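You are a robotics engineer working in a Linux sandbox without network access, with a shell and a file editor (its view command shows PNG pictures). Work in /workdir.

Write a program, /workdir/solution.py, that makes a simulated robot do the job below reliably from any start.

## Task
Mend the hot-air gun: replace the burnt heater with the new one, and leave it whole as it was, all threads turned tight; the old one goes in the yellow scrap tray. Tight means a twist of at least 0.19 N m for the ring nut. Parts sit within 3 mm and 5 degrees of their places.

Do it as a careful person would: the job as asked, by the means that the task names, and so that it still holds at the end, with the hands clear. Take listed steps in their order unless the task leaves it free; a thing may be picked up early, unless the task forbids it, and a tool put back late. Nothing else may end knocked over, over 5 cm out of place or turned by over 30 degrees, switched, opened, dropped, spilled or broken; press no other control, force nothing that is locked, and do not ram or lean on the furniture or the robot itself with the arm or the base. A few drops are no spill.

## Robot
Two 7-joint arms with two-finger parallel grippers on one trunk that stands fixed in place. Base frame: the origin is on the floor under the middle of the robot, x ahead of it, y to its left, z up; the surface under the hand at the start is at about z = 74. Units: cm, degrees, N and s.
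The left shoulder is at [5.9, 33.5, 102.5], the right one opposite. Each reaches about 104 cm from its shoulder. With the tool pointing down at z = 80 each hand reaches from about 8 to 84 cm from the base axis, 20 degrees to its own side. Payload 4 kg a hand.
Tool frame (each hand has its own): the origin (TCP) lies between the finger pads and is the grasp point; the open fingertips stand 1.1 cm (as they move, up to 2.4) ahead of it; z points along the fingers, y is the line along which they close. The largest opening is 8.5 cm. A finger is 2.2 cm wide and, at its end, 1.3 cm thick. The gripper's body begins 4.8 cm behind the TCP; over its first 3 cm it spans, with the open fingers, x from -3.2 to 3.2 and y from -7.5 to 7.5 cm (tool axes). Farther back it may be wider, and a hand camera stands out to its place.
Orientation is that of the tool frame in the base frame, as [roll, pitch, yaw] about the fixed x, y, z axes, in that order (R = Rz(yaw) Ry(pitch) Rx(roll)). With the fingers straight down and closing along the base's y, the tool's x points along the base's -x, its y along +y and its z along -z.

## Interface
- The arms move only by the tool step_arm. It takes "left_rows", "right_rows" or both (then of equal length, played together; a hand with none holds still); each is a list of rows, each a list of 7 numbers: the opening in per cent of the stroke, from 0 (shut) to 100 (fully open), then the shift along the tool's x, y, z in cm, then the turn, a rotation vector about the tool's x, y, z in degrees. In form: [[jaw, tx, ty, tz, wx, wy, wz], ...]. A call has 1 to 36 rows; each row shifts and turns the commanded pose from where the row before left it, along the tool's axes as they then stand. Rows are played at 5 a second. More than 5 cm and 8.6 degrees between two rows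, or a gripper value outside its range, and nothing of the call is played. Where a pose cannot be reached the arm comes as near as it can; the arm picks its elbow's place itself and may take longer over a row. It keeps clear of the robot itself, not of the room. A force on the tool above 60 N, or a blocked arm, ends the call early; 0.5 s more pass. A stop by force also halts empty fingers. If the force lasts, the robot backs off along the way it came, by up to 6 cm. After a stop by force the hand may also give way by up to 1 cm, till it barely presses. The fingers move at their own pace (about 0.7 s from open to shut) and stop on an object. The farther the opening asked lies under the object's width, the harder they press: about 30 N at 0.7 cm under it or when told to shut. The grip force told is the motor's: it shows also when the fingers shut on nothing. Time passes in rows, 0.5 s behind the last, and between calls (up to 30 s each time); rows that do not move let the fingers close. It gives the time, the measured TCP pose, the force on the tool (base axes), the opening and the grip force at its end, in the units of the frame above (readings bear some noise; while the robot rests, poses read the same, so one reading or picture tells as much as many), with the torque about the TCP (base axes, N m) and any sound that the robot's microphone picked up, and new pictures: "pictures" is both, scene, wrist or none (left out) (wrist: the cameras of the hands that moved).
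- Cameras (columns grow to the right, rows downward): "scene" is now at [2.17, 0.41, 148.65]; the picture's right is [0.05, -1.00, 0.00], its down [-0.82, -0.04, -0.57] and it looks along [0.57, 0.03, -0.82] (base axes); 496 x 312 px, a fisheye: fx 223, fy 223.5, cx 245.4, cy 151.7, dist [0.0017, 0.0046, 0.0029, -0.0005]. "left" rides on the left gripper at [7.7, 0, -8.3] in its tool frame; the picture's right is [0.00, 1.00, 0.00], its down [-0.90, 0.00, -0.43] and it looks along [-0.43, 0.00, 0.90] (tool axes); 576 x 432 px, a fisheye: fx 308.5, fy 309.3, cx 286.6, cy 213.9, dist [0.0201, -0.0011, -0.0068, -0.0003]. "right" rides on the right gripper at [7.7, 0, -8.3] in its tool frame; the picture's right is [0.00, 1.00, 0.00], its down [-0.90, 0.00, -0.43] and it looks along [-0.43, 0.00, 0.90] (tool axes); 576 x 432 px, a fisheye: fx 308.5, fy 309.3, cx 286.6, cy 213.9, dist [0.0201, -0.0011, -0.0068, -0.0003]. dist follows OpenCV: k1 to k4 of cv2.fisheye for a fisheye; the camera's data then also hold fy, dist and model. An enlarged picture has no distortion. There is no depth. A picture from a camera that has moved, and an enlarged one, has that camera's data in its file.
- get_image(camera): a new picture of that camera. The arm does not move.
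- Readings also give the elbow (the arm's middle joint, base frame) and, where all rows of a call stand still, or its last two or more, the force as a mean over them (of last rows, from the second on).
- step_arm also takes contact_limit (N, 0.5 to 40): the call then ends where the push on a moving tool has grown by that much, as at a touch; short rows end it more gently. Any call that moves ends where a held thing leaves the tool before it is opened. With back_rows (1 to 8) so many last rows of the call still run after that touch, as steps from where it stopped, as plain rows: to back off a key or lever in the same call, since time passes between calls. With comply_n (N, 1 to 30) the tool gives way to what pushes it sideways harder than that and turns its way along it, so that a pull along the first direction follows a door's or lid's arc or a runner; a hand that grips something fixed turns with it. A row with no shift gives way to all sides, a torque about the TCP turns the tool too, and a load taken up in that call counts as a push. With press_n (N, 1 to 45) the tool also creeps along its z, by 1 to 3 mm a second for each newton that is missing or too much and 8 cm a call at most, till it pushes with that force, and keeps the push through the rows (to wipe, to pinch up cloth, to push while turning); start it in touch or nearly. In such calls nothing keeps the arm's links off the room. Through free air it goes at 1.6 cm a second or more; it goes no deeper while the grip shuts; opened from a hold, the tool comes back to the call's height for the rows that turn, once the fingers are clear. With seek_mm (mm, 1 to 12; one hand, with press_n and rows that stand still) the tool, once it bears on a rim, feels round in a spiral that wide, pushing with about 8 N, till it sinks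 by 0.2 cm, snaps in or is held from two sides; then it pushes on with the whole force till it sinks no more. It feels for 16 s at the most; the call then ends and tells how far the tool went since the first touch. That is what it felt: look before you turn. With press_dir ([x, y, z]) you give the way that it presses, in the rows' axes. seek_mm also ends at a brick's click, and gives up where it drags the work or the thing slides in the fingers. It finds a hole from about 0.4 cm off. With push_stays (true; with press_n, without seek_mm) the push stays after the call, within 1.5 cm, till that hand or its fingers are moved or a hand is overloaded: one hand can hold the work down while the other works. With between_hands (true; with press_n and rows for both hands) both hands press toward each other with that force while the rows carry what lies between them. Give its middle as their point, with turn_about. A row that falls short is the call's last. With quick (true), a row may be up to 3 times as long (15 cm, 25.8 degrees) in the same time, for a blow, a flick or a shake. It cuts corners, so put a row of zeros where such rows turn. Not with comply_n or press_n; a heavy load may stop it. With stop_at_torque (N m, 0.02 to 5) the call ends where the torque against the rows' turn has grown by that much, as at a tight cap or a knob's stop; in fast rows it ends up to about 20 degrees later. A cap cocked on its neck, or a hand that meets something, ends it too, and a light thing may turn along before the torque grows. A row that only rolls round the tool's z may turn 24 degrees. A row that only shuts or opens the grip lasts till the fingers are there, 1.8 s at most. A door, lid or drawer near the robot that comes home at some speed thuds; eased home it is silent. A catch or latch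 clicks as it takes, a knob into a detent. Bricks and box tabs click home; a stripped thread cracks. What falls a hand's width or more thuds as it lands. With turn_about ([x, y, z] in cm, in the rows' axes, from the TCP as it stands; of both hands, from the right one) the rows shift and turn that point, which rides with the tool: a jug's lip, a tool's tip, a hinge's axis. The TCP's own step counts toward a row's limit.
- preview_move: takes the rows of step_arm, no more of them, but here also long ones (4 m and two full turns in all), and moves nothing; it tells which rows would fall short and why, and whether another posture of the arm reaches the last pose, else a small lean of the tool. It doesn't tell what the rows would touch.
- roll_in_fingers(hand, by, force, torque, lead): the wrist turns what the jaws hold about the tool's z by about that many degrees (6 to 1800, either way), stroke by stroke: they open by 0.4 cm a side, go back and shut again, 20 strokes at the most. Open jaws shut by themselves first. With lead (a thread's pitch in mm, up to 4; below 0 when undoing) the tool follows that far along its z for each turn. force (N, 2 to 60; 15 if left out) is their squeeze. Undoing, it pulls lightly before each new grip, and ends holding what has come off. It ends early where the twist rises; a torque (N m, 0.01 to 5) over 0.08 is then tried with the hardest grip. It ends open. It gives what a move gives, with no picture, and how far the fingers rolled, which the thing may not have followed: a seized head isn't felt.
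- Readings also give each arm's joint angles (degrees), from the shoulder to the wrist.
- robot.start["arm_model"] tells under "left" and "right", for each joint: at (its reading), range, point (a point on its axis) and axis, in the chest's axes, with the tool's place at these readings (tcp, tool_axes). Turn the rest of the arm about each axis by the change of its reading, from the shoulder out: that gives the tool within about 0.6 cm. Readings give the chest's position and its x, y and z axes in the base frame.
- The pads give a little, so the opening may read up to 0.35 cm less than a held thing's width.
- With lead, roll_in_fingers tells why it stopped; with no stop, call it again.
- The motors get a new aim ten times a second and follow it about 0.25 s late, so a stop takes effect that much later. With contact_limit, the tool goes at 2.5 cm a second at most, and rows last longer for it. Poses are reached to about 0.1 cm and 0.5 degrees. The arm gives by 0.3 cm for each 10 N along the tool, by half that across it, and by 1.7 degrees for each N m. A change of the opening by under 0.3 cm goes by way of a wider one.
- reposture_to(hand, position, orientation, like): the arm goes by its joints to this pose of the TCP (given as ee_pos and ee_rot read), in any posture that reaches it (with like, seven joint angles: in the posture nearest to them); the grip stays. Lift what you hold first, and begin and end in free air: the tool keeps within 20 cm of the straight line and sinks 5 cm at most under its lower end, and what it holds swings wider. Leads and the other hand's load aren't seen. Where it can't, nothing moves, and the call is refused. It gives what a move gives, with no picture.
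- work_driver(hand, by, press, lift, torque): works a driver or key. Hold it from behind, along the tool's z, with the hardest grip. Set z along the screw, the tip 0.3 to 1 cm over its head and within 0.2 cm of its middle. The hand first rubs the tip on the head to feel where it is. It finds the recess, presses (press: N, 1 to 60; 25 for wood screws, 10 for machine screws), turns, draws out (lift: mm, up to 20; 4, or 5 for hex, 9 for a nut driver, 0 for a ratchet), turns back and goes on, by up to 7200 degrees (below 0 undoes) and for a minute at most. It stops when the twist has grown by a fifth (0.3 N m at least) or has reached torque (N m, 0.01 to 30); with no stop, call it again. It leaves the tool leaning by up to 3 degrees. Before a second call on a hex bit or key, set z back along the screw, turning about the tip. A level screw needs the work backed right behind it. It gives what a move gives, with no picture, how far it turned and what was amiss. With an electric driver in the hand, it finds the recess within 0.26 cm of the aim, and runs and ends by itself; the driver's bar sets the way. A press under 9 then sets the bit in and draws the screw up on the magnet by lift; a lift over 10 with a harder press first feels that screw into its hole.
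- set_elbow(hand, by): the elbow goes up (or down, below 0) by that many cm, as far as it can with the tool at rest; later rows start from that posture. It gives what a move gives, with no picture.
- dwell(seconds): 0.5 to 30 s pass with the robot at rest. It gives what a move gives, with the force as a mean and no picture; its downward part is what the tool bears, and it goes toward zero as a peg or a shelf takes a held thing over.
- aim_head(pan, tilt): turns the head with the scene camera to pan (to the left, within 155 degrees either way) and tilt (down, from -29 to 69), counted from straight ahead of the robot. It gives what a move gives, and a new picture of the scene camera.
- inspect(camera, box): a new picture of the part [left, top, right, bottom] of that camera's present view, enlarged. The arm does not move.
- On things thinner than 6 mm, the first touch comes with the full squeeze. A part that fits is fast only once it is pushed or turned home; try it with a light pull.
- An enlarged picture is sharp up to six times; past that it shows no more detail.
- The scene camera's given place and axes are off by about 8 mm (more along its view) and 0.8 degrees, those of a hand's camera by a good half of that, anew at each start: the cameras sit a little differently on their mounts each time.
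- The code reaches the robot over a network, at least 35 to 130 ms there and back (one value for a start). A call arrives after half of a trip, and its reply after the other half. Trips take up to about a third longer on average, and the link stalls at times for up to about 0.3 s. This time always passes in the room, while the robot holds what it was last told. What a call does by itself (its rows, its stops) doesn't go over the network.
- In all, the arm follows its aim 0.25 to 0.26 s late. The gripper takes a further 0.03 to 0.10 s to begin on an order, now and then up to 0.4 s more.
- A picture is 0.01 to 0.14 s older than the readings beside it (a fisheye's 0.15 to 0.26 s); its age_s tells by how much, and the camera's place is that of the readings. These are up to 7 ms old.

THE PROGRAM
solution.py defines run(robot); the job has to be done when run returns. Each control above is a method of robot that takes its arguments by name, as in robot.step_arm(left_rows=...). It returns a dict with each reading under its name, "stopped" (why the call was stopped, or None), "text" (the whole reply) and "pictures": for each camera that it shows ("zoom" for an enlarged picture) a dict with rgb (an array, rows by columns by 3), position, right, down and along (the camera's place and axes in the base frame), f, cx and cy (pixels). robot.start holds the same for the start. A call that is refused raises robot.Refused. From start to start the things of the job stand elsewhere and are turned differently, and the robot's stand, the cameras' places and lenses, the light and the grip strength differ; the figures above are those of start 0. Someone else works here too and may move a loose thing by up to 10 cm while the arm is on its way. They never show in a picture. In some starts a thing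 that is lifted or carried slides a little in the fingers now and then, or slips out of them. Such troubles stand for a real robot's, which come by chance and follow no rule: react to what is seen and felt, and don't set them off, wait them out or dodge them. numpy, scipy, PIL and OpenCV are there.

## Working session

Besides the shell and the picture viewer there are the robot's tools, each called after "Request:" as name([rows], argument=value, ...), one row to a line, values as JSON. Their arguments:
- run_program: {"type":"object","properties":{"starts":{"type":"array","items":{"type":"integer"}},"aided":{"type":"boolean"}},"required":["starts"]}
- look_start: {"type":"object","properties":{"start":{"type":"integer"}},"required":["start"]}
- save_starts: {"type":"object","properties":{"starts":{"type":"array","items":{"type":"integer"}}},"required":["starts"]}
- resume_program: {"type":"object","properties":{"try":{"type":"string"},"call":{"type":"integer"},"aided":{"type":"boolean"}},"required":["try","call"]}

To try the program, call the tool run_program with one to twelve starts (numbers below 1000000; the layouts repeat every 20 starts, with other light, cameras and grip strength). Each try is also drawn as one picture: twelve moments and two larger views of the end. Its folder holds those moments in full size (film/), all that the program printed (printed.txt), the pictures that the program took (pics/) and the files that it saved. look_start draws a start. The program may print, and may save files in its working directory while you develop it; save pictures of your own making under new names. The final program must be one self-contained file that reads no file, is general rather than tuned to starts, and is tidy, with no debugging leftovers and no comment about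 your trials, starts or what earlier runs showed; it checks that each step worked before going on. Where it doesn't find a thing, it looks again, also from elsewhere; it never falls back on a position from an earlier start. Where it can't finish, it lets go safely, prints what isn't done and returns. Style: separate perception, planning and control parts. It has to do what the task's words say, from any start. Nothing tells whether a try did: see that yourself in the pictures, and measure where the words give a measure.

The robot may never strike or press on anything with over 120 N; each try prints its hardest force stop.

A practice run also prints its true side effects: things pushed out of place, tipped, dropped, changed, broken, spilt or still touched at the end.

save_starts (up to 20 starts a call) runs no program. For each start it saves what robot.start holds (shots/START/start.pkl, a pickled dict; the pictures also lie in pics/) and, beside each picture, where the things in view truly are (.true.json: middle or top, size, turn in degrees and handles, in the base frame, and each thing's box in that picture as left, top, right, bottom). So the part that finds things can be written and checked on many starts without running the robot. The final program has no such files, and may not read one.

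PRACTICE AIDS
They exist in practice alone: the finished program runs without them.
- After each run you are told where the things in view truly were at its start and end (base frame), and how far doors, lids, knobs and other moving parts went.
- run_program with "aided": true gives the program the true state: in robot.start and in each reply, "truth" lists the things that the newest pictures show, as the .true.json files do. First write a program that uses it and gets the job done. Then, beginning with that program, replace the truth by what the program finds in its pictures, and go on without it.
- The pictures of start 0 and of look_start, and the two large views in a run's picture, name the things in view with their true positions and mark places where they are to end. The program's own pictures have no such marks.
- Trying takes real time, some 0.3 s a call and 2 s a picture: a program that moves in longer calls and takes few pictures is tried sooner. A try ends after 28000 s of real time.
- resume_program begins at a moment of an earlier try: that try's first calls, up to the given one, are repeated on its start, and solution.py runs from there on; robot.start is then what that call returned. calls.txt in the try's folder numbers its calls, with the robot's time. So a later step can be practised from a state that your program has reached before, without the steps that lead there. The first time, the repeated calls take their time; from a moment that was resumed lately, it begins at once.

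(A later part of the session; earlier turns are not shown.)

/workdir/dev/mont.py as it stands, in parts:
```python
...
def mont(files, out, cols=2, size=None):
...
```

View /workdir/m.png

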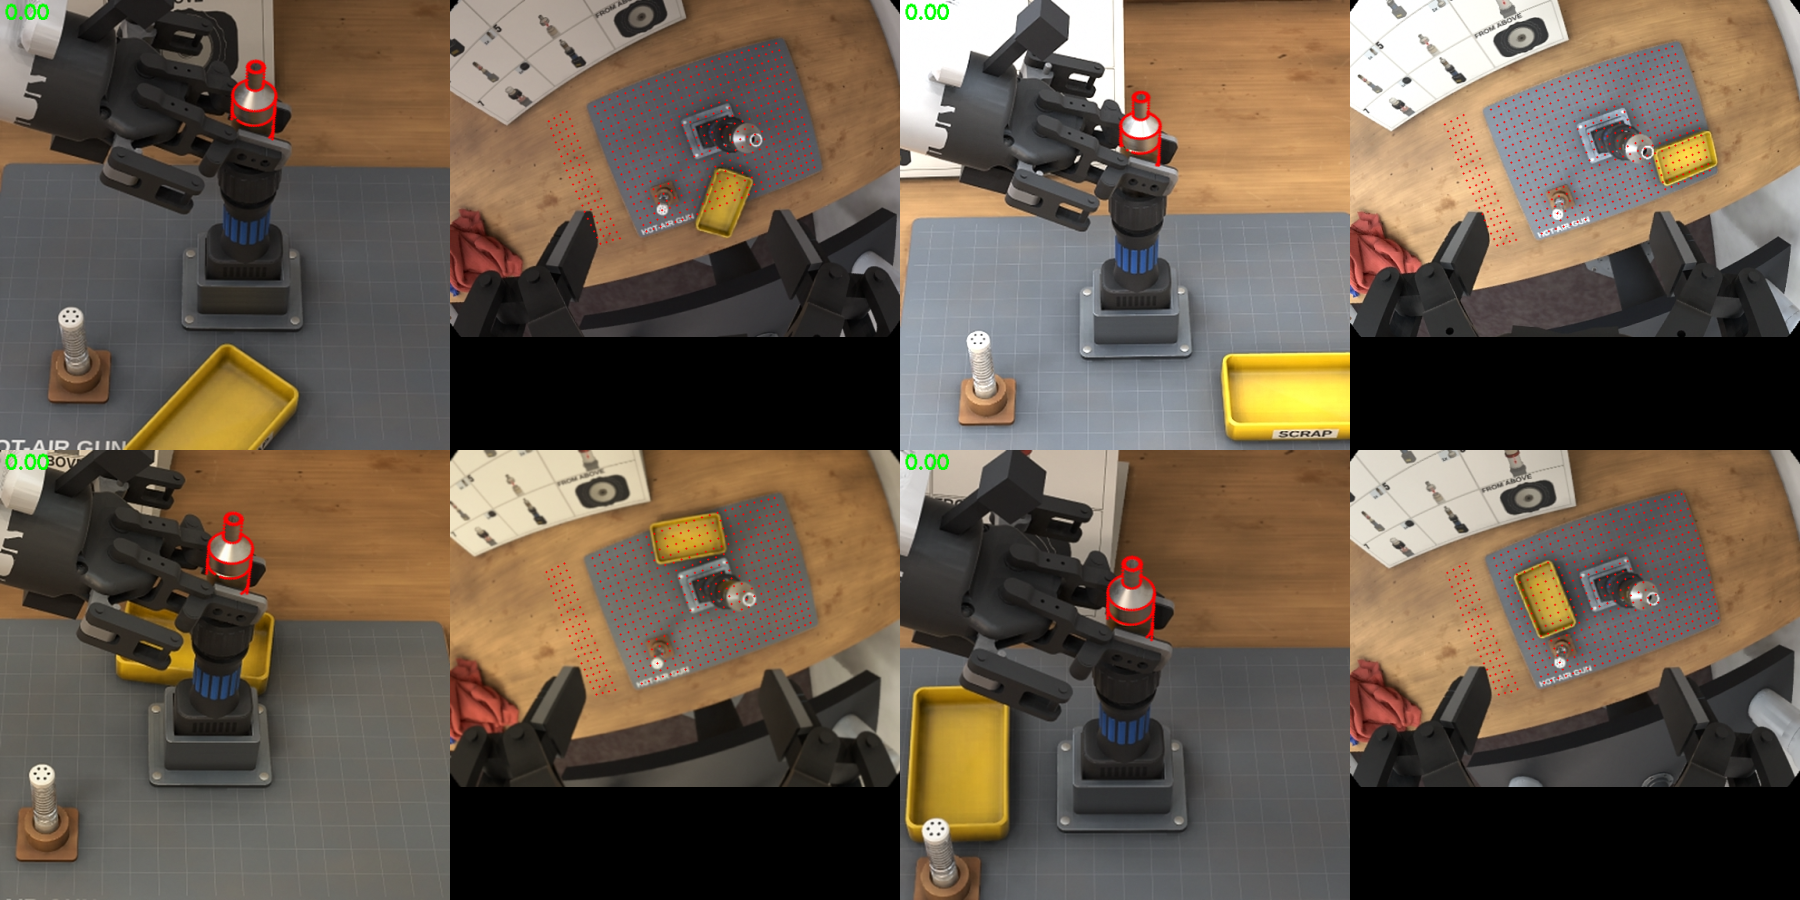

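Request:
run_program(starts=[18,19,7,13,17,2,21,26,29,34,103,1016], aided=true)

```text
start 18: the program ran to its end; ended at 338 s after 177 calls; force stops 0; side effects: none; picture: runs/017_start18/film.png
truly, at the start (base frame, cm): new heater middle [40.3, 9.5, 79.2], turned -90.0 degrees; steel barrel middle [48.3, -2.5, 92.4], turned -90.0 degrees; air nozzle middle [48.3, -2.5, 97.0], turned -90.0 degrees; ring nut middle [48.3, -2.5, 89.0], turned -90.0 degrees; scrap yellow top [49.7, 9.1, 75.3], turned -178.0 degrees; hot-air gun handle middle [48.3, -2.5, 82.0], turned -90.0 degrees; hot-air gun board middle [47.3, -2.5, 76.5], turned -90.0 degrees
truly, at the end (base frame, cm): new heater middle [40.3, 9.5, 79.2], turned -90.0 degrees; mica hood middle [41.0, 21.4, 77.1], turned -92.0 degrees; steel barrel middle [49.7, 21.5, 77.8], turned -89.0 degrees; air nozzle middle [49.7, 21.5, 82.4], turned -89.0 degrees; ring nut middle [49.6, 21.5, 75.3], turned 31.0 degrees; burnt heater middle [49.9, 9.2, 76.1], turned 93.0 degrees; scrap yellow top [49.7, 9.1, 75.3], turned -178.0 degrees; hot-air gun handle middle [48.3, -2.5, 82.0], turned -90.0 degrees; yellow scrap tray middle [49.7, 9.1, 76.1], turned -178.0 degrees; hot-air gun board middle [47.3, -2.5, 76.5], turned -90.0 degrees; hot-air gun leaflet middle [75.7, 18.1, 87.3], turned -97.0 degrees
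Stopped: the new heater could not be gripped. Not done: fit the new heater; put the mica hood back; put the barrel back; turn the ring nut tight.

start 19: the program ran to its end; ended at 511 s after 247 calls; force stops 0; side effects: none; picture: runs/017_start19/film.png
truly, at the start (base frame, cm): new heater middle [50.3, 14.5, 79.2], turned -90.0 degrees; steel barrel middle [58.3, 2.5, 92.4], turned -90.0 degrees; air nozzle middle [58.3, 2.5, 97.0], turned -90.0 degrees; ring nut middle [58.3, 2.5, 89.0], turned -90.0 degrees; scrap yellow top [61.9, 12.4, 75.3], turned -8.0 degrees; hot-air gun handle middle [58.3, 2.5, 82.0], turned -90.0 degrees
truly, at the end (base frame, cm): new heater middle [58.3, 2.5, 90.7], turned -102.0 degrees; mica hood middle [58.3, 2.5, 91.7], turned -86.0 degrees; steel barrel middle [58.3, 2.5, 92.4], turned -92.0 degrees; heat shield ring middle [58.3, 2.5, 89.3], turned -90.0 degrees; air nozzle middle [58.3, 2.5, 97.0], turned -92.0 degrees; ring nut middle [58.3, 2.5, 89.0], turned 26.0 degrees; burnt heater middle [61.7, 12.3, 76.2], turned 82.0 degrees; scrap yellow top [61.9, 12.4, 75.3], turned -8.0 degrees; hot-air gun handle middle [58.3, 2.5, 82.0], turned -92.0 degrees; yellow scrap tray middle [61.9, 12.4, 76.1], turned -8.0 degrees; hot-air gun board middle [57.3, 2.5, 76.5], turned -90.0 degrees; hot-air gun leaflet middle [89.8, 22.3, 87.3], turned -94.0 degrees
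The gun is mended.

start 7: the program ran to its end; ended at 518 s after 249 calls; force stops 0; side effects: none; picture: runs/017_start7/film.png
truly, at the start (base frame, cm): new heater middle [40.3, 14.5, 79.2], turned -90.0 degrees; steel barrel middle [48.3, 2.5, 92.4], turned -90.0 degrees; air nozzle middle [48.3, 2.5, 97.0], turned -90.0 degrees; ring nut middle [48.3, 2.5, 89.0], turned -90.0 degrees; scrap yellow top [56.9, 2.9, 75.3], turned 104.0 degrees; hot-air gun handle middle [48.3, 2.5, 82.0], turned -90.0 degrees
truly, at the end (base frame, cm): new heater middle [48.3, 2.6, 90.7], turned -89.0 degrees; steel barrel middle [48.4, 2.5, 92.4], turned -85.0 degrees; heat shield ring middle [48.3, 2.6, 89.3], turned -79.0 degrees; air nozzle middle [48.4, 2.5, 97.0], turned -85.0 degrees; ring nut middle [48.3, 2.5, 89.0], turned 31.0 degrees; burnt heater middle [57.9, 1.5, 76.2], turned -165.0 degrees; scrap yellow top [56.9, 2.9, 75.3], turned 104.0 degrees; hot-air gun handle middle [48.3, 2.5, 82.0], turned -91.0 degrees; hot-air gun board middle [47.3, 2.5, 76.5], turned -90.0 degrees; yellow scrap tray middle [56.9, 2.9, 76.1], turned 104.0 degrees
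The gun is mended.

start 13: the program ran to its end; ended at 502 s after 234 calls; force stops 0; side effects: none; picture: runs/017_start13/film.png
truly, at the start (base frame, cm): new heater middle [50.3, 14.5, 79.2], turned -90.0 degrees; steel barrel middle [58.3, 2.5, 92.4], turned -90.0 degrees; air nozzle middle [58.3, 2.5, 97.0], turned -90.0 degrees; ring nut middle [58.3, 2.5, 89.0], turned -90.0 degrees; scrap yellow top [47.2, 1.7, 75.3], turned -51.0 degrees; hot-air gun handle middle [58.3, 2.5, 82.0], turned -90.0 degrees; yellow scrap tray middle [47.2, 1.7, 76.1], turned -51.0 degrees
truly, at the end (base frame, cm): new heater middle [58.3, 2.5, 90.7], turned -97.0 degrees; mica hood middle [58.4, 2.5, 91.7], turned -86.0 degrees; steel barrel middle [58.3, 2.5, 92.4], turned -94.0 degrees; heat shield ring middle [58.3, 2.4, 89.3], turned -100.0 degrees; air nozzle middle [58.3, 2.5, 97.0], turned -94.0 degrees; ring nut middle [58.3, 2.5, 89.0], turned 26.0 degrees; burnt heater middle [46.2, 2.0, 76.2], turned 40.0 degrees; scrap yellow top [47.2, 1.7, 75.3], turned -51.0 degrees; hot-air gun handle middle [58.3, 2.5, 82.0], turned -92.0 degrees; hot-air gun board middle [57.3, 2.5, 76.5], turned -90.0 degrees; yellow scrap tray middle [47.2, 1.7, 76.1], turned -51.0 degrees; hot-air gun leaflet middle [84.6, 27.4, 87.3], turned -87.0 degrees
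The gun is mended.

start 17: the program ran to its end; ended at 291 s after 119 calls; force stops 0; side effects: wj gun was pushed out of place; picture: runs/017_start17/film.png
truly, at the start (base frame, cm): new heater middle [50.3, 14.5, 79.2], turned -90.0 degrees; steel barrel middle [58.3, 2.5, 92.4], turned -90.0 degrees; air nozzle middle [58.3, 2.5, 97.0], turned -90.0 degrees; ring nut middle [58.3, 2.5, 89.0], turned -90.0 degrees; scrap yellow top [45.8, 6.8, 75.3], turned -14.0 degrees; yellow scrap tray middle [45.8, 6.8, 76.1], turned -14.0 degrees; hot-air gun handle middle [58.3, 2.5, 82.0], turned -90.0 degrees
truly, at the end (base frame, cm): new heater middle [50.3, 14.5, 79.2], turned -90.0 degrees; steel barrel middle [59.9, 13.1, 91.9], turned -113.0 degrees; air nozzle middle [59.9, 13.1, 96.5], turned -113.0 degrees; ring nut middle [59.9, 13.1, 89.1], turned 33.0 degrees; scrap yellow top [45.8, 6.8, 75.3], turned -14.0 degrees; hot-air gun handle middle [59.9, 13.1, 81.5], turned -87.0 degrees; hot-air gun board middle [57.3, 2.5, 76.5], turned -90.0 degrees; yellow scrap tray middle [45.8, 6.8, 76.1], turned -14.0 degrees; hot-air gun leaflet middle [87.9, 29.0, 87.3], turned -77.0 degrees
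Stopped: the mica hood comes along with the barrel. Not done: take off the ring nut and the barrel; take off the mica hood; put the burnt heater in the scrap tr

start 2: the program ran to its end; ended at 544 s after 248 calls; force stops 0; side effects: none; picture: runs/017_start2/film.png
truly, at the start (base frame, cm): new heater middle [45.3, 4.5, 79.2], turned -90.0 degrees; steel barrel middle [53.3, -7.5, 92.4], turned -90.0 degrees; air nozzle middle [53.3, -7.5, 97.0], turned -90.0 degrees; ring nut middle [53.3, -7.5, 89.0], turned -90.0 degrees; scrap yellow top [42.3, -5.9, 75.3], turned -176.0 degrees; hot-air gun handle middle [53.3, -7.5, 82.0], turned -90.0 degrees; yellow scrap tray middle [42.3, -5.9, 76.1], turned -176.0 degrees; hot-air gun board middle [52.3, -7.5, 76.5], turned -90.0 degrees
truly, at the end (base frame, cm): new heater middle [53.2, -7.4, 90.7], turned -88.0 degrees; steel barrel middle [53.3, -7.4, 92.4], turned -91.0 degrees; heat shield ring middle [53.3, -7.5, 89.3], turned -96.0 degrees; air nozzle middle [53.3, -7.4, 97.0], turned -91.0 degrees; ring nut middle [53.3, -7.5, 89.0], turned 27.0 degrees; burnt heater middle [42.4, -6.0, 76.2], turned -86.0 degrees; scrap yellow top [42.3, -5.9, 75.3], turned -176.0 degrees; hot-air gun handle middle [53.3, -7.5, 82.0], turned -91.0 degrees; yellow scrap tray middle [42.3, -5.9, 76.1], turned -176.0 degrees; hot-air gun board middle [52.3, -7.5, 76.5], turned -90.0 degrees; hot-air gun leaflet middle [82.5, 8.5, 87.3], turned -86.0 degrees
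The gun is mended.

start 21: the program ran to its end; ended at 578 s after 279 calls; force stops 0; side effects: none; picture: runs/017_start21/film.png
truly, at the start (base frame, cm): new heater middle [40.3, 9.5, 79.2], turned -90.0 degrees; steel barrel middle [48.3, -2.5, 92.4], turned -90.0 degrees; air nozzle middle [48.3, -2.5, 97.0], turned -90.0 degrees; ring nut middle [48.3, -2.5, 89.0], turned -90.0 degrees; scrap yellow top [39.7, -15.3, 75.3], turned -90.0 degrees; hot-air gun handle middle [48.3, -2.5, 82.0], turned -90.0 degrees; yellow scrap tray middle [39.7, -15.3, 76.1], turned -90.0 degrees
truly, at the end (base frame, cm): steel barrel middle [48.3, -2.6, 92.4], turned -90.0 degrees; heat shield ring middle [48.3, -2.6, 89.3], turned -90.0 degrees; air nozzle middle [48.3, -2.6, 97.0], turned -90.0 degrees; ring nut middle [48.3, -2.5, 89.0], turned 4.0 degrees; burnt heater middle [39.7, -16.6, 76.2], turned -179.0 degrees; scrap yellow top [39.7, -15.3, 75.3], turned -90.0 degrees; hot-air gun handle middle [48.3, -2.5, 82.0], turned -92.0 degrees; hot-air gun board middle [47.3, -2.5, 76.5], turned -90.0 degrees; hot-air gun leaflet middle [76.5, 12.2, 87.3], turned -83.0 degrees
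The gun is mended.

start 26: the program ran to its end; ended at 515 s after 236 calls; force stops 0; side effects: none; picture: runs/017_start26/film.png
truly, at the start (base frame, cm): new heater middle [50.3, 14.5, 79.2], turned -90.0 degrees; steel barrel middle [58.3, 2.5, 92.4], turned -90.0 degrees; air nozzle middle [58.3, 2.5, 97.0], turned -90.0 degrees; ring nut middle [58.3, 2.5, 89.0], turned -90.0 degrees; scrap yellow top [43.6, 6.9, 75.3], turned 22.0 degrees; yellow scrap tray middle [43.6, 6.9, 76.1], turned 22.0 degrees; hot-air gun handle middle [58.3, 2.5, 82.0], turned -90.0 degrees
truly, at the end (base frame, cm): mica hood middle [58.3, 2.5, 91.7], turned -90.0 degrees; steel barrel middle [58.3, 2.5, 92.4], turned -92.0 degrees; heat shield ring middle [58.3, 2.5, 89.3], turned -96.0 degrees; air nozzle middle [58.3, 2.5, 97.0], turned -92.0 degrees; ring nut middle [58.3, 2.5, 89.0], turned 20.0 degrees; burnt heater middle [43.4, 7.3, 76.1], turned -68.0 degrees; scrap yellow top [43.6, 6.9, 75.3], turned 22.0 degrees; hot-air gun handle middle [58.3, 2.5, 82.0], turned -92.0 degrees; yellow scrap tray middle [43.6, 6.9, 76.1], turned 22.0 degrees; hot-air gun board middle [57.3, 2.5, 76.5], turned -90.0 degrees
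The gun is mended.

start 29: the program ran to its end; ended at 39 s after 22 calls; force stops 0; side effects: none; picture: runs/017_start29/film.png
truly, at the start (base frame, cm): new heater middle [45.3, 9.5, 79.2], turned -90.0 degrees; steel barrel middle [53.3, -2.5, 92.4], turned -90.0 degrees; air nozzle middle [53.3, -2.5, 97.0], turned -90.0 degrees; ring nut middle [53.3, -2.5, 89.0], turned -90.0 degrees; scrap yellow top [62.8, 0.5, 75.3], turned -84.0 degrees; hot-air gun handle middle [53.3, -2.5, 82.0], turned -90.0 degrees
truly, at the end (base frame, cm): new heater middle [45.3, 9.5, 79.2], turned -90.0 degrees; steel barrel middle [53.3, -2.5, 92.4], turned -90.0 degrees; air nozzle middle [53.3, -2.5, 97.0], turned -90.0 degrees; ring nut middle [53.3, -2.5, 89.0], turned -90.0 degrees; scrap yellow top [62.8, 0.5, 75.3], turned -84.0 degrees; hot-air gun handle middle [53.3, -2.5, 82.0], turned -90.0 degrees; yellow scrap tray middle [62.8, 0.5, 76.1], turned -84.0 degrees; hot-air gun board middle [52.3, -2.5, 76.5], turned -90.0 degrees; hot-air gun leaflet middle [83.6, 21.6, 87.3], turned -96.0 degrees
Stopped: the hand finds no clear way. Not done: look over the bench; take off the ring nut and the barrel; take off the mica hood; put the burnt heater in the s
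The hand isn't clear of the bench: the hand finds no clear way.

start 34: the program ran to its end; ended at 536 s after 242 calls; force stops 0; side effects: none; picture: runs/017_start34/film.png
truly, at the start (base frame, cm): new heater middle [45.3, 4.5, 79.2], turned -90.0 degrees; steel barrel middle [53.3, -7.5, 92.4], turned -90.0 degrees; air nozzle middle [53.3, -7.5, 97.0], turned -90.0 degrees; ring nut middle [53.3, -7.5, 89.0], turned -90.0 degrees; scrap yellow top [62.7, -8.3, 75.3], turned 100.0 degrees; hot-air gun handle middle [53.3, -7.5, 82.0], turned -90.0 degrees
truly, at the end (base frame, cm): new heater middle [53.3, -7.5, 90.7], turned -91.0 degrees; mica hood middle [53.4, -7.5, 91.7], turned -87.0 degrees; steel barrel middle [53.3, -7.5, 92.4], turned -90.0 degrees; heat shield ring middle [53.4, -7.5, 89.3], turned -91.0 degrees; air nozzle middle [53.3, -7.5, 97.0], turned -90.0 degrees; ring nut middle [53.3, -7.5, 89.0], turned 24.0 degrees; burnt heater middle [64.0, -9.5, 76.2], turned -7.0 degrees; scrap yellow top [62.8, -8.3, 75.3], turned 100.0 degrees; hot-air gun handle middle [53.3, -7.5, 82.0], turned -92.0 degrees; hot-air gun board middle [52.3, -7.5, 76.5], turned -90.0 degrees; yellow scrap tray middle [62.8, -8.3, 76.1], turned 100.0 degrees
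The gun is mended.

start 103: the program ran to its end; ended at 513 s after 239 calls; force stops 0; side effects: none; picture: runs/017_start103/film.png
truly, at the start (base frame, cm): new heater middle [45.3, 14.5, 79.2], turned -90.0 degrees; steel barrel middle [53.3, 2.5, 92.4], turned -90.0 degrees; air nozzle middle [53.3, 2.5, 97.0], turned -90.0 degrees; ring nut middle [53.3, 2.5, 89.0], turned -90.0 degrees; scrap yellow top [44.7, -10.3, 75.3], turned -90.0 degrees; hot-air gun handle middle [53.3, 2.5, 82.0], turned -90.0 degrees
truly, at the end (base frame, cm): new heater middle [53.3, 2.5, 90.7], turned -91.0 degrees; mica hood middle [53.4, 2.5, 91.7], turned -82.0 degrees; steel barrel middle [53.4, 2.5, 92.4], turned -89.0 degrees; heat shield ring middle [53.4, 2.5, 89.3], turned -89.0 degrees; air nozzle middle [53.4, 2.5, 97.0], turned -89.0 degrees; ring nut middle [53.3, 2.5, 89.0], turned 26.0 degrees; burnt heater middle [45.1, -10.3, 76.1], turned -179.0 degrees; scrap yellow top [44.7, -10.3, 75.3], turned -90.0 degrees; hot-air gun handle middle [53.3, 2.5, 82.0], turned -92.0 degrees; hot-air gun board middle [52.3, 2.5, 76.5], turned -90.0 degrees; hot-air gun leaflet middle [82.3, 29.3, 87.3], turned -80.0 degrees
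The gun is mended.

start 1016: the program ran to its end; ended at 477 s after 240 calls; force stops 0; side effects: none; picture: runs/017_start1016/film.png
truly, at the start (base frame, cm): new heater middle [45.3, 4.5, 79.2], turned -90.0 degrees; steel barrel middle [53.3, -7.5, 92.4], turned -90.0 degrees; air nozzle middle [53.3, -7.5, 97.0], turned -90.0 degrees; ring nut middle [53.3, -7.5, 89.0], turned -90.0 degrees; scrap yellow top [42.2, -8.8, 75.3], turned 113.0 degrees; hot-air gun handle middle [53.3, -7.5, 82.0], turned -90.0 degrees
truly, at the end (base frame, cm): new heater middle [53.2, -7.5, 90.7], turned -90.0 degrees; mica hood middle [53.3, -7.5, 91.7], turned -91.0 degrees; steel barrel middle [53.3, -7.5, 92.4], turned -92.0 degrees; heat shield ring middle [53.3, -7.5, 89.3], turned -92.0 degrees; air nozzle middle [53.3, -7.5, 97.0], turned -92.0 degrees; ring nut middle [53.3, -7.5, 89.0], turned 33.0 degrees; burnt heater middle [42.5, -9.6, 76.2], turned -158.0 degrees; scrap yellow top [42.2, -8.8, 75.3], turned 113.0 degrees; hot-air gun handle middle [53.3, -7.5, 82.0], turned -92.0 degrees; hot-air gun board middle [52.3, -7.5, 76.5], turned -90.0 degrees; yellow scrap tray middle [42.2, -8.8, 76.1], turned 113.0 degrees; hot-air gun leaflet middle [85.5, 5.4, 87.3], turned -87.0 degrees
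The gun is mended.
```

```bash
cd /workdir; for s in 17 29; do echo == $s; cut -c1-230 runs/017_start$s/log.txt; done; echo == 18; cut -c1-200 runs/017_start18/log.txt | tail -42
```

```text
== 17
[4 4]   see steel barrel err [-0.41  0.4   0.99] tilt 0.7/0 q 0.80 off [-0.82 -0.12  0.84]
[7 13]   see steel barrel err [-0.11 -0.41 -0.22] tilt 0.1/0 q 0.97 off [ 0.28 -0.78 -1.21]
[9 18]   see steel barrel err [ 0.34 -0.11 -0.22] tilt 0.2/0 q 0.95 off [0.44 0.28 0.01]
[12 21]   see steel barrel err [ 0.35  0.44 -0.16] tilt 0.3/0 q 0.93 off [0.25 0.71 0.06]
[15 27]   see steel barrel err [ 0.33 -0.37 -0.09] tilt 0.5/0 q 0.96 off [ 0.14 -0.37  0.11]
[17 29]   see steel barrel err [ 0.38 -0.49  0.07] tilt 0.7/0 q 0.91 off [ 0.16 -0.41  0.24]
[18 29] nut_height -0.78
[18 29]   tray (array([45.71,  6.58, 74.99]), 167, 1.0) [45.8, 6.8, 75.3]
[18 29]   tray (array([46.01,  6.95, 75.02]), 167, 0.88) [45.8, 6.8, 75.3]
[19 29]   see new heater err [-0.18  0.09  0.09] tilt 0.1/0 q 0.34 off [-0.1   0.12  0.02]
[20 29]   see new heater err [ 19.09 -13.22   0.66] tilt 0.1/0 q 0.00 off [-1.31  1.13  0.59]
[21 29]   see new heater err [33.06 -8.41  0.42] tilt 0.2/0 q 0.16 off [-0.09  0.15  0.35]
[24 41]   see new heater err [-0.01 -0.02  0.29] tilt 0.3/0 q 0.94 off [-0.07 -0.    0.21]
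[24 41] survey mount [ 0.47  0.2  -0.42 -0.26 -0.03 -0.65] neck [58.3   2.55 88.68] head [ 0.25 -0.21  0.61 -0.33 -0.05  0.72] leaflet (np.float64(25.6), -165) usual 88 swing (60, 110) spots 544 76
[74 212] twist 0.01
[77 216] undo_nut  [58.44 10.01 92.05] [88. 20. -0.] q [-37.  73. -62.  86. -16.  48. 106.] elbow [ 38.  58. 115.]
[79 218]   see steel barrel err [-0.03  0.09  0.08] tilt 0.5/0 q 0.96 off [-0.05  0.01 -0.04]
[80 218]     fused steel barrel err [-0.02  0.05  0.06] tilt 0.3/0 q2 0.73 by [ 0.01 -0.01 -0.03]
[82 224] take  [58.35  2.56 93.27] [88. 20. -0.] q [-30.  72. -64.  87. -18.  40. 104.] elbow [ 40.  54. 116.]
[85 226]    ribs_row 274.0496760259179
[85 226]    ribs_row 273.25621414913957
[87 229]    hood_is_down False
[88 234] lower -0.63
[89 236]    *moved burnt heater [58.3  2.5 90.7] -> [58.1  2.3 98.5] 0
[89 236]    *moved hot-air gun handle [58.3  2.5 82. ] -> [58.1  2.2 89.8] 0
[90 236]    hood_is_down False
[91 241]    *moved hot-air gun handle [58.1  2.2 89.8] -> [58.3  2.5 82. ] 0
[91 241] lower -0.56
[92 244]    *moved hot-air gun handle [58.3  2.5 82. ] -> [58.2  2.3 89.7] 0
[93 244]    hood_is_down False
[94 247]    *moved hot-air gun handle [58.2  2.3 89.7] -> [58.2  2.5 85.5] 1
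[94 247]    !step_arm row 14 contact [58.2, 2.6, 96.81] [0.0, -1.1, -0.7] 2.67
[95 248] lower 2.41
[96 250]    *moved hot-air gun handle [58.3  2.5 85.5] -> [58.2  2.2 89.5] 0
[97 250]    hood_is_down False
[98 254]    *moved hot-air gun handle [58.2  2.2 89.5] -> [58.3  2.4 85.5] 0
[98 254]    !step_arm row 15 contact [58.36, 2.46, 96.84] [-0.6, 0.6, -0.7] 2.67
[99 254] lower 2.43
[100 256]    *moved hot-air gun handle [58.3  2.5 85.5] -> [58.2  2.6 89.7] 0
[101 256]    hood_is_down False
[102 261]    *moved hot-air gun handle [58.2  2.6 89.7] -> [58.3  2.5 82. ] 0
[102 261] lower -0.62
[103 264]    *moved hot-air gun handle [58.3  2.5 82. ] -> [58.3  2.6 89.5] 0
[104 264]    hood_is_down False
[105 269]    *moved hot-air gun handle [58.3  2.6 89.5] -> [58.3  2.5 82. ] 0
[105 269] lower -0.47
Stopped: the mica hood comes along with the barrel. Not done: take off the ring nut and the barrel; take off the mica hood; put the burnt heater in the scrap tray; fit the new heater; put the mica hood back; put the barrel back; t
[106 273]    *moved hot-air gun handle [58.3  2.5 82. ] -> [60.7 12.6 81.8] 8
[106 273]    !step_arm stops so far: 1 row 17 the arm was blocked (hand on something outside) [61.98, 11.92, 91.83] [-0.2, -0.1, 1.2] 2.67
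[107 274]    !step_arm stops so far: 1 [61.96, 11.9, 91.83] [-0.4, -0.3, 1.9] 2.67
[108 275]    !step_arm stops so far: 1 row 2 contact [61.99, 11.89, 91.85] [0.6, -0.4, 0.6] 2.67
[109 276]    !step_arm stops so far: 1 [61.97, 11.88, 91.82] [-0.9, 0.0, 0.5] 5.32
[110 277]    !step_arm stops so far: 1 [61.97, 11.88, 91.82] [-1.3, 0.2, 0.7] 5.32
[111 279]    !step_arm stops so far: 1 [61.9, 16.86, 92.54] [0.3, 0.4, -0.5] 5.32
[112 281]    !step_arm stops so far: 1 [55.36, 20.4, 110.59] [0.0, -0.7, -0.8] 5.32
[113 281] end {'new heater': ([50.3, 14.5, 79.2], 0), 'steel barrel': ([59.9, 13.1, 91.9], 0), 'air nozzle': ([59.9, 13.1, 96.5], 0), 'ring nut': ([59.9, 13.1, 89.1], 0), 'scrap yellow': (None, None), 'hot-air gun handle': ([59.9,
[114 283]    !step_arm stops so far: 1 [56.11, 11.65, 108.7] [0.3, -0.3, 0.0] 5.32
[116 286]    !step_arm stops so far: 1 [53.31, 6.53, 108.68] [-0.5, -0.7, 0.0] 5.32
[118 291]    !step_arm stops so far: 1 [57.31, 9.68, 108.67] [0.0, 0.0, 0.2] 5.32
== 29
[4 3]   see steel barrel err [-0.85  0.47  1.43] tilt 0.6/0 q 0.83 off [-1.22 -0.05  1.28]
[7 13]   see steel barrel err [ 0.56  0.18 -0.37] tilt 0.8/0 q 0.92 off [ 1.42 -0.26 -1.8 ]
[9 17]   see steel barrel err [-0.02  0.34 -0.59] tilt 0.7/0 q 0.89 off [-0.63  0.19 -0.23]
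[12 20]   see steel barrel err [-0.27  0.03 -0.59] tilt 0.7/0 q 0.90 off [-0.61 -0.25 -0.11]
[15 25]   see steel barrel err [ 0.01 -0.2  -0.68] tilt 0.4/0 q 0.93 off [-0.08 -0.38 -0.16]
[17 27]   see steel barrel err [-0.03 -0.48 -0.48] tilt 0.3/0 q 0.90 off [-0.1  -0.57  0.08]
[18 27] nut_height -0.8
[18 27]   tray (array([62.74,  0.2 , 74.94]), 95, 0.48) [62.8, 0.5, 75.3]
[18 27]   tray (array([62.91,  0.48, 74.96]), 96, 0.9) [62.8, 0.5, 75.3]
[19 27]   see new heater err [ 0.01 -0.08  0.01] tilt 0.3/0 q 0.63 off [ 0.05  0.01 -0.05]
[20 27]   see new heater err [ 20.24 -14.26  -1.24] tilt 0.1/0 q 0.00 off [-0.07 -0.33 -1.3 ]
Stopped: the hand finds no clear way. Not done: look over the bench; take off the ring nut and the barrel; take off the mica hood; put the burnt heater in the scrap tray; fit the new heater; put the mica hood back; put the barrel 
The hand isn't clear of the bench: the hand finds no clear way.
== 18
[99 218]    *moved heat shield ring [48.4 -2.5 98.2] -> [49.7 21.4 77.7] 0
[99 218]   held steel barrel err [ 0.06  0.09 -0.01] tilt 0.5/0 q 0.91 grip [-0.19  0.03 -0.11] slid [ 0.05 -0.02 -0.02]
[101 222]    *moved heat shield ring [49.7 21.4 77.7] -> [49.7 21.5 74.7] 0
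[101 222]    !step_arm row 9 contact [49.71, 21.42, 78.7] [-0.1, 0.0, 0.5] 2.63
[102 223] lower -0.05
[105 226]   see steel barrel err [ 0.09 -0.01  0.08] tilt 0.8/0 q 0.91 off [ 0.09 -0.12  0.07]
[105 226] park  [50.41 27.97 80.96] [85. 20.  0.] q [-33.  67.  -9.  87. -47.  80. 153.] elbow [ 38.  54. 119.]
[107 229]   see mica hood err [0.04 0.   0.07] tilt 0.3/0 q 0.97 off [ 0.1  -0.02  0.06]
[108 229]     fused mica hood err [0.03 0.02 0.08] tilt 0.3/0 q2 0.79 by [-0.    0.02  0.01]
[110 235] take  [48.52 -2.45 93.05] [85. 20.  0.] q [ -7.  50. -23. 104. -73.  56. 146.] elbow [ 38.  37. 130.]
[112 238]   held mica hood err [ 0.01  0.1  -0.07] tilt 0.3/0 q 0.89 grip [-0.11  0.04  0.01] slid [-0.15  0.02 -0.01]
[113 238]     fused mica hood err [ 0.02  0.09 -0.04] tilt 0.3/0 q2 0.81 by [ 0.   -0.01  0.03]
[115 247]   held mica hood err [ 0.08  0.02 -0.04] tilt 0.3/0 q 0.94 grip [-0.12  0.04  0.02] slid [-0.04 -0.    0.01]
[117 250]    !step_arm row 8 contact [41.02, 21.49, 78.39] [-0.3, 0.0, 0.6] 2.16
[118 251] lower -0.15
[121 254]   see mica hood err [0.05 0.02 0.05] tilt 0.3/0 q 0.98 off [ 0.08 -0.08  0.18]
[121 254] park  [41.73 28.11 80.8 ] [85. 20.  0.] q [-44.  65. -18. 102. -38.  69. 157.] elbow [ 33.  60. 120.]
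[123 258]   see burnt heater err [0.05 0.11 0.14] tilt 0.3/0 q 0.99 off [0.02 0.09 0.12]
[124 258]     fused burnt heater err [0.04 0.02 0.05] tilt 0.2/0 q2 0.97 by [-0.01 -0.08 -0.09]
[126 263] take  [48.38 -1.74 93.11] [85. 20.  0.] q [-15.  53. -34. 104. -66.  49. 143.] elbow [ 38.  42. 128.]
[128 264]   held burnt heater err [ 0.02  0.06 -0.08] tilt 0.3/0 q 0.95 grip [-0.18  0.04  0.8 ] slid [-0.18  0.04  0.04]
[129 264]     fused burnt heater err [0.03 0.06 0.05] tilt 0.3/0 q2 0.90 by [0.01 0.01 0.03]
[132 273]   held burnt heater err [-0.07  0.05  0.  ] tilt 79.8/80 q 0.94 grip [-0.16  0.04  0.78] slid [-0.  0. -0.]
[133 273]   tray (array([49.88,  9.16, 74.88]), 2, 1.0) [49.7, 9.1, 75.3]
[135 281]    !step_arm row 10 contact [52.01, 9.27, 77.91] [-0.1, 0.5, 0.7] 1.66
[136 282] lower 0.75
[139 286]    tray_is_filled True
[139 286] discard  [51.96  9.1  91.97] [181. 100.   0.] q [ 36.  42.  22.  72. -18.  79. -14.] elbow [ 29.  17. 134.]
[141 291]   see hot-air gun handle err [ 0.09  0.13 -0.01] tilt 0.2/0 q 0.84 off [ 0.03  0.13 -0.02]
[142 291]     fused hot-air gun handle err [ 0.05  0.01 -0.11] tilt 0.4/0 q2 0.69 by [ 0.01 -0.09 -0.1 ]
[144 294]   see new heater err [0.06 0.16 0.18] tilt 0.3/0 q 0.96 off [-0.12  0.15  0.2 ]
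[145 297]    !step_arm row 10 contact [40.66, 12.17, 82.34] [0.0, 0.8, 1.3] 4.34
[149 300]   see new heater err [0.02 0.17 0.16] tilt 0.2/0 q 0.95 off [-0.03  0.01 -0.02]
[150 304]    !step_arm row 11 contact [40.08, 12.13, 82.38] [-0.4, 0.0, 1.3] 4.34
[154 306]   see new heater err [0.05 0.16 0.14] tilt 0.3/0 q 0.98 off [ 0.02 -0.01 -0.02]
[155 310]    !step_arm row 11 contact [40.15, 12.09, 82.38] [0.0, 0.1, 1.9] 4.34
[159 312]   see new heater err [0.04 0.16 0.12] tilt 0.2/0 q 0.97 off [-0.01 -0.   -0.02]
[160 316]    !step_arm row 11 contact [40.18, 12.11, 82.38] [-0.2, -0.6, 1.7] 4.34
[164 318]   see new heater err [0.04 0.15 0.15] tilt 0.3/0 q 0.96 off [ 0.01 -0.02  0.02]
[165 322]    !step_arm row 11 contact [40.21, 12.01, 82.38] [0.7, -1.1, 0.6] 4.34
Stopped: the new heater could not be gripped. Not done: fit the new heater; put the mica hood back; put the barrel back; turn the ring nut tight.
[171 328] end {'new heater': ([40.3, 9.5, 79.2], 0), 'mica hood': ([41.0, 21.4, 77.1], 0), 'steel barrel': ([49.7, 21.5, 77.8], 0), 'air nozzle': ([49.7, 21.5, 82.4], 0), 'ring nut': ([49.6, 21.5, 75.
```

```bash
cd /workdir && grep -H -E "\*moved|!step_arm" runs/017_*/log.txt | grep -v -E "contact|torque grew" | cut -c1-260
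```

```text
runs/017_start1016/log.txt:[84 197]    *moved heat shield ring [53.3 -7.5 89.3] -> [53.3 -7.5 98.3] 0
runs/017_start1016/log.txt:[87 202]    *moved heat shield ring [53.3 -7.5 98.3] -> [54.8  3.  78.2] 0
runs/017_start1016/log.txt:[89 205]    *moved heat shield ring [54.8  2.9 78.2] -> [54.8  2.9 75.6] 0
runs/017_start1016/log.txt:[174 324]    *moved heat shield ring [54.8  2.9 75.6] -> [54.8  2.9 78.6] 0
runs/017_start1016/log.txt:[175 328]    *moved heat shield ring [54.8  2.9 78.6] -> [53.3 -7.6 97.3] 0
runs/017_start1016/log.txt:[183 338]    *moved heat shield ring [53.3 -7.6 97.3] -> [53.3 -7.6 89.3] 0
runs/017_start103/log.txt:[88 210]    *moved heat shield ring [53.3  2.5 89.3] -> [53.4  2.4 98.4] 0
runs/017_start103/log.txt:[91 214]    *moved heat shield ring [53.4  2.4 98.4] -> [54.8 13.2 78.5] 0
runs/017_start103/log.txt:[93 218]    *moved heat shield ring [54.8 13.1 78.5] -> [54.9 13.1 75.6] 0
runs/017_start103/log.txt:[171 339]    *moved heat shield ring [54.9 13.1 75.6] -> [54.9 13.1 78.6] 0
runs/017_start103/log.txt:[173 343]    *moved heat shield ring [54.9 13.1 78.6] -> [53.5  2.4 97.5] 1
runs/017_start103/log.txt:[181 354]    *moved heat shield ring [53.5  2.4 97.5] -> [53.3  2.5 89.3] 0
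runs/017_start13/log.txt:[84 197]    *moved heat shield ring [58.3  2.5 89.3] -> [58.2  2.5 98.3] 0
runs/017_start13/log.txt:[87 202]    *moved heat shield ring [58.2  2.5 98.3] -> [59.7 13.  78.3] 0
runs/017_start13/log.txt:[89 206]    *moved heat shield ring [59.7 13.  78.4] -> [59.6 13.  75.6] 0
runs/017_start13/log.txt:[168 326]    *moved heat shield ring [59.6 13.  75.6] -> [59.5 12.9 78.6] 0
runs/017_start13/log.txt:[169 330]    *moved heat shield ring [59.5 12.9 78.6] -> [58.2  2.3 97.3] 0
runs/017_start13/log.txt:[177 341]    *moved heat shield ring [58.2  2.3 97.3] -> [58.3  2.4 89.3] 0
runs/017_start17/log.txt:[89 236]    *moved burnt heater [58.3  2.5 90.7] -> [58.1  2.3 98.5] 0
runs/017_start17/log.txt:[89 236]    *moved hot-air gun handle [58.3  2.5 82. ] -> [58.1  2.2 89.8] 0
runs/017_start17/log.txt:[91 241]    *moved hot-air gun handle [58.1  2.2 89.8] -> [58.3  2.5 82. ] 0
runs/017_start17/log.txt:[92 244]    *moved hot-air gun handle [58.3  2.5 82. ] -> [58.2  2.3 89.7] 0
runs/017_start17/log.txt:[94 247]    *moved hot-air gun handle [58.2  2.3 89.7] -> [58.2  2.5 85.5] 1
runs/017_start17/log.txt:[96 250]    *moved hot-air gun handle [58.3  2.5 85.5] -> [58.2  2.2 89.5] 0
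runs/017_start17/log.txt:[98 254]    *moved hot-air gun handle [58.2  2.2 89.5] -> [58.3  2.4 85.5] 0
runs/017_start17/log.txt:[100 256]    *moved hot-air gun handle [58.3  2.5 85.5] -> [58.2  2.6 89.7] 0
runs/017_start17/log.txt:[102 261]    *moved hot-air gun handle [58.2  2.6 89.7] -> [58.3  2.5 82. ] 0
runs/017_start17/log.txt:[103 264]    *moved hot-air gun handle [58.3  2.5 82. ] -> [58.3  2.6 89.5] 0
runs/017_start17/log.txt:[105 269]    *moved hot-air gun handle [58.3  2.6 89.5] -> [58.3  2.5 82. ] 0
runs/017_start17/log.txt:[106 273]    *moved hot-air gun handle [58.3  2.5 82. ] -> [60.7 12.6 81.8] 8
runs/017_start17/log.txt:[106 273]    !step_arm stops so far: 1 row 17 the arm was blocked (hand on something outside) [61.98, 11.92, 91.83] [-0.2, -0.1, 1.2] 2.67
runs/017_start17/log.txt:[107 274]    !step_arm stops so far: 1 [61.96, 11.9, 91.83] [-0.4, -0.3, 1.9] 2.67
runs/017_start17/log.txt:[109 276]    !step_arm stops so far: 1 [61.97, 11.88, 91.82] [-0.9, 0.0, 0.5] 5.32
runs/017_start17/log.txt:[110 277]    !step_arm stops so far: 1 [61.97, 11.88, 91.82] [-1.3, 0.2, 0.7] 5.32
runs/017_start17/log.txt:[111 279]    !step_arm stops so far: 1 [61.9, 16.86, 92.54] [0.3, 0.4, -0.5] 5.32
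runs/017_start17/log.txt:[112 281]    !step_arm stops so far: 1 [55.36, 20.4, 110.59] [0.0, -0.7, -0.8] 5.32
runs/017_start17/log.txt:[114 283]    !step_arm stops so far: 1 [56.11, 11.65, 108.7] [0.3, -0.3, 0.0] 5.32
runs/017_start17/log.txt:[116 286]    !step_arm stops so far: 1 [53.31, 6.53, 108.68] [-0.5, -0.7, 0.0] 5.32
runs/017_start17/log.txt:[118 291]    !step_arm stops so far: 1 [57.31, 9.68, 108.67] [0.0, 0.0, 0.2] 5.32
runs/017_start18/log.txt:[96 211]    *moved heat shield ring [48.3 -2.5 89.3] -> [48.4 -2.5 98.2] 0
runs/017_start18/log.txt:[99 218]    *moved heat shield ring [48.4 -2.5 98.2] -> [49.7 21.4 77.7] 0
runs/017_start18/log.txt:[101 222]    *moved heat shield ring [49.7 21.4 77.7] -> [49.7 21.5 74.7] 0
runs/017_start19/log.txt:[89 204]    *moved heat shield ring [58.3  2.5 89.3] -> [58.2  2.5 98.4] 0
runs/017_start19/log.txt:[92 211]    *moved heat shield ring [58.2  2.5 98.4] -> [60.  26.7 77.5] 0
runs/017_start19/log.txt:[94 214]    *moved heat shield ring [59.9 26.6 77.5] -> [59.9 26.6 74.7] 0
runs/017_start19/log.txt:[177 350]    *moved heat shield ring [59.9 26.6 74.7] -> [59.9 26.6 77.8] 0
runs/017_start19/log.txt:[179 355]    *moved heat shield ring [59.9 26.6 77.8] -> [58.5  2.5 97.6] 0
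runs/017_start19/log.txt:[187 366]    *moved heat shield ring [58.5  2.5 97.6] -> [58.4  2.5 89.3] 0
runs/017_start2/log.txt:[89 226]    *moved heat shield ring [53.3 -7.5 89.3] -> [53.4 -7.4 98.4] 0
runs/017_start2/log.txt:[92 230]    *moved heat shield ring [53.4 -7.4 98.4] -> [54.7  3.  78.3] 0
runs/017_start2/log.txt:[94 234]    *moved heat shield ring [54.8  3.1 78.4] -> [54.9  3.  75.6] 0
runs/017_start2/log.txt:[179 366]    *moved heat shield ring [54.9  3.  75.6] -> [54.8  3.  78.5] 0
runs/017_start2/log.txt:[180 370]    *moved heat shield ring [54.8  3.  78.5] -> [53.2 -7.3 97.4] 0
runs/017_start2/log.txt:[188 381]    *moved heat shield ring [53.2 -7.3 97.4] -> [53.3 -7.5 89.3] 0
runs/017_start21/log.txt:[102 241]    *moved heat shield ring [48.3 -2.5 89.3] -> [48.2 -2.6 98.3] 0
runs/017_start21/log.txt:[105 245]    *moved heat shield ring [48.2 -2.6 98.3] -> [49.7  7.8 78.5] 0
runs/017_start21/log.txt:[107 249]    *moved heat shield ring [49.6  7.9 78.5] -> [49.6  7.9 75.6] 0
runs/017_start21/log.txt:[196 383]    *moved heat shield ring [49.6  7.9 75.6] -> [49.5  7.9 78.6] 0
runs/017_start21/log.txt:[197 387]    *moved heat shield ring [49.5  7.9 78.6] -> [48.1 -2.7 97.4] 0
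runs/017_start21/log.txt:[205 398]    *moved heat shield ring [48.1 -2.7 97.4] -> [48.3 -2.6 89.3] 0
runs/017_start26/log.txt:[84 216]    *moved heat shield ring [58.3  2.5 89.3] -> [58.3  2.4 98.4] 0
runs/017_start26/log.txt:[87 221]    *moved heat shield ring [58.3  2.4 98.4] -> [59.7 13.1 78.4] 0
runs/017_start26/log.txt:[89 224]    *moved heat shield ring [59.6 13.1 78.4] -> [59.7 12.9 75.6] 0
runs/017_start26/log.txt:[168 347]    *moved heat shield ring [59.7 12.9 75.6] -> [59.7 13.  78.5] 0
runs/017_start26/log.txt:[169 351]    *moved heat shield ring [59.7 13.  78.5] -> [58.3  2.4 97.4] 0
runs/017_start26/log.txt:[177 362]    *moved heat shield ring [58.3  2.4 97.4] -> [58.2  2.5 89.3] 0
runs/017_start34/log.txt:[86 218]    *moved heat shield ring [53.3 -7.5 89.3] -> [53.3 -7.5 98.4] 0
runs/017_start34/log.txt:[89 222]    *moved heat shield ring [53.3 -7.5 98.4] -> [54.9  3.  78.5] 0
runs/017_start34/log.txt:[91 226]    *moved heat shield ring [54.9  2.9 78.5] -> [54.9  2.9 75.6] 0
runs/017_start34/log.txt:[171 353]    *moved heat shield ring [55.   2.9 75.6] -> [55.   2.9 78.6] 0
runs/017_start34/log.txt:[173 357]    *moved heat shield ring [55.   2.9 78.6] -> [53.4 -7.7 97.7] 0
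runs/017_start34/log.txt:[181 368]    *moved heat shield ring [53.4 -7.7 97.7] -> [53.3 -7.6 89.3] 0
runs/017_start7/log.txt:[82 201]    *moved heat shield ring [48.3  2.5 89.3] -> [48.1  2.6 97.8] 0
runs/017_start7/log.txt:[86 207]    *moved heat shield ring [48.2  2.6 98.3] -> [49.8 13.3 78.6] 0
runs/017_start7/log.txt:[89 211]    *moved heat shield ring [49.8 13.2 78.6] -> [49.9 13.  75.6] 0
runs/017_start7/log.txt:[173 339]    *moved heat shield ring [50.1 13.  75.6] -> [50.  13.2 78.6] 0
runs/017_start7/log.txt:[175 343]    *moved heat shield ring [50.  13.2 78.6] -> [48.8  2.4 97.5] 0
runs/017_start7/log.txt:[183 354]    *moved heat shield ring [48.8  2.4 97.5] -> [48.3  2.5 89.3] 0
```

```bash
cd /workdir && cat > dev/pic.py <<'E'
import sys, glob, subprocess
def pics(d):
    calls = [l.split()[-1] for l in open(d + '/calls.txt')]
    files = sorted(f for f in glob.glob(d + '/pics/*.png') if not f.split('/')[-1].startswith('000'))
    return dict(zip([i + 1 for i, c in enumerate(calls) if c in ('inspect', 'get_image', 'aim_head')], files))
if __name__ == '__main__':
    from mont import mont
    files = []
    for a in sys.argv[3:]:
        d, ns = a.split(':'); P = pics('/workdir/runs/' + d)
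        files += [P[int(n)] for n in ns.split(',')]
    mont(files, '/workdir/m.png', int(sys.argv[1]), int(sys.argv[2]))
E
sed -n '150,177p' runs/017_start18/calls.txt | tr '\n' ';'; cd dev; python3 pic.py 4 450 017_start17:19,87,90,93 017_start29:6,11,19,20 017_start18:144,171,173,175
```

```text
150 303.6 s step_arm;151 304.4 s step_arm;152 305.5 s step_arm;153 306.5 s step_arm;154 306.5 s inspect;155 309.6 s step_arm;156 310.4 s step_arm;157 311.5 s step_arm;158 312.5 s step_arm;159 312.6 s inspect;160 315.6 s step_arm;161 316.4 s step_arm;162 317.5 s step_arm;163 318.5 s step_arm;164 318.5 s inspect;165 321.7 s step_arm;166 322.4 s step_arm;167 323.6 s step_arm;168 324.3 s step_arm;169 325.9 s step_arm;170 328.4 s step_arm;171 328.5 s get_image;172 330.1 s step_arm;173 330.1 s get_image;174 332.9 s step_arm;175 332.9 s get_image;176 337.6 s step_arm;177 337.6 s get_image;
```

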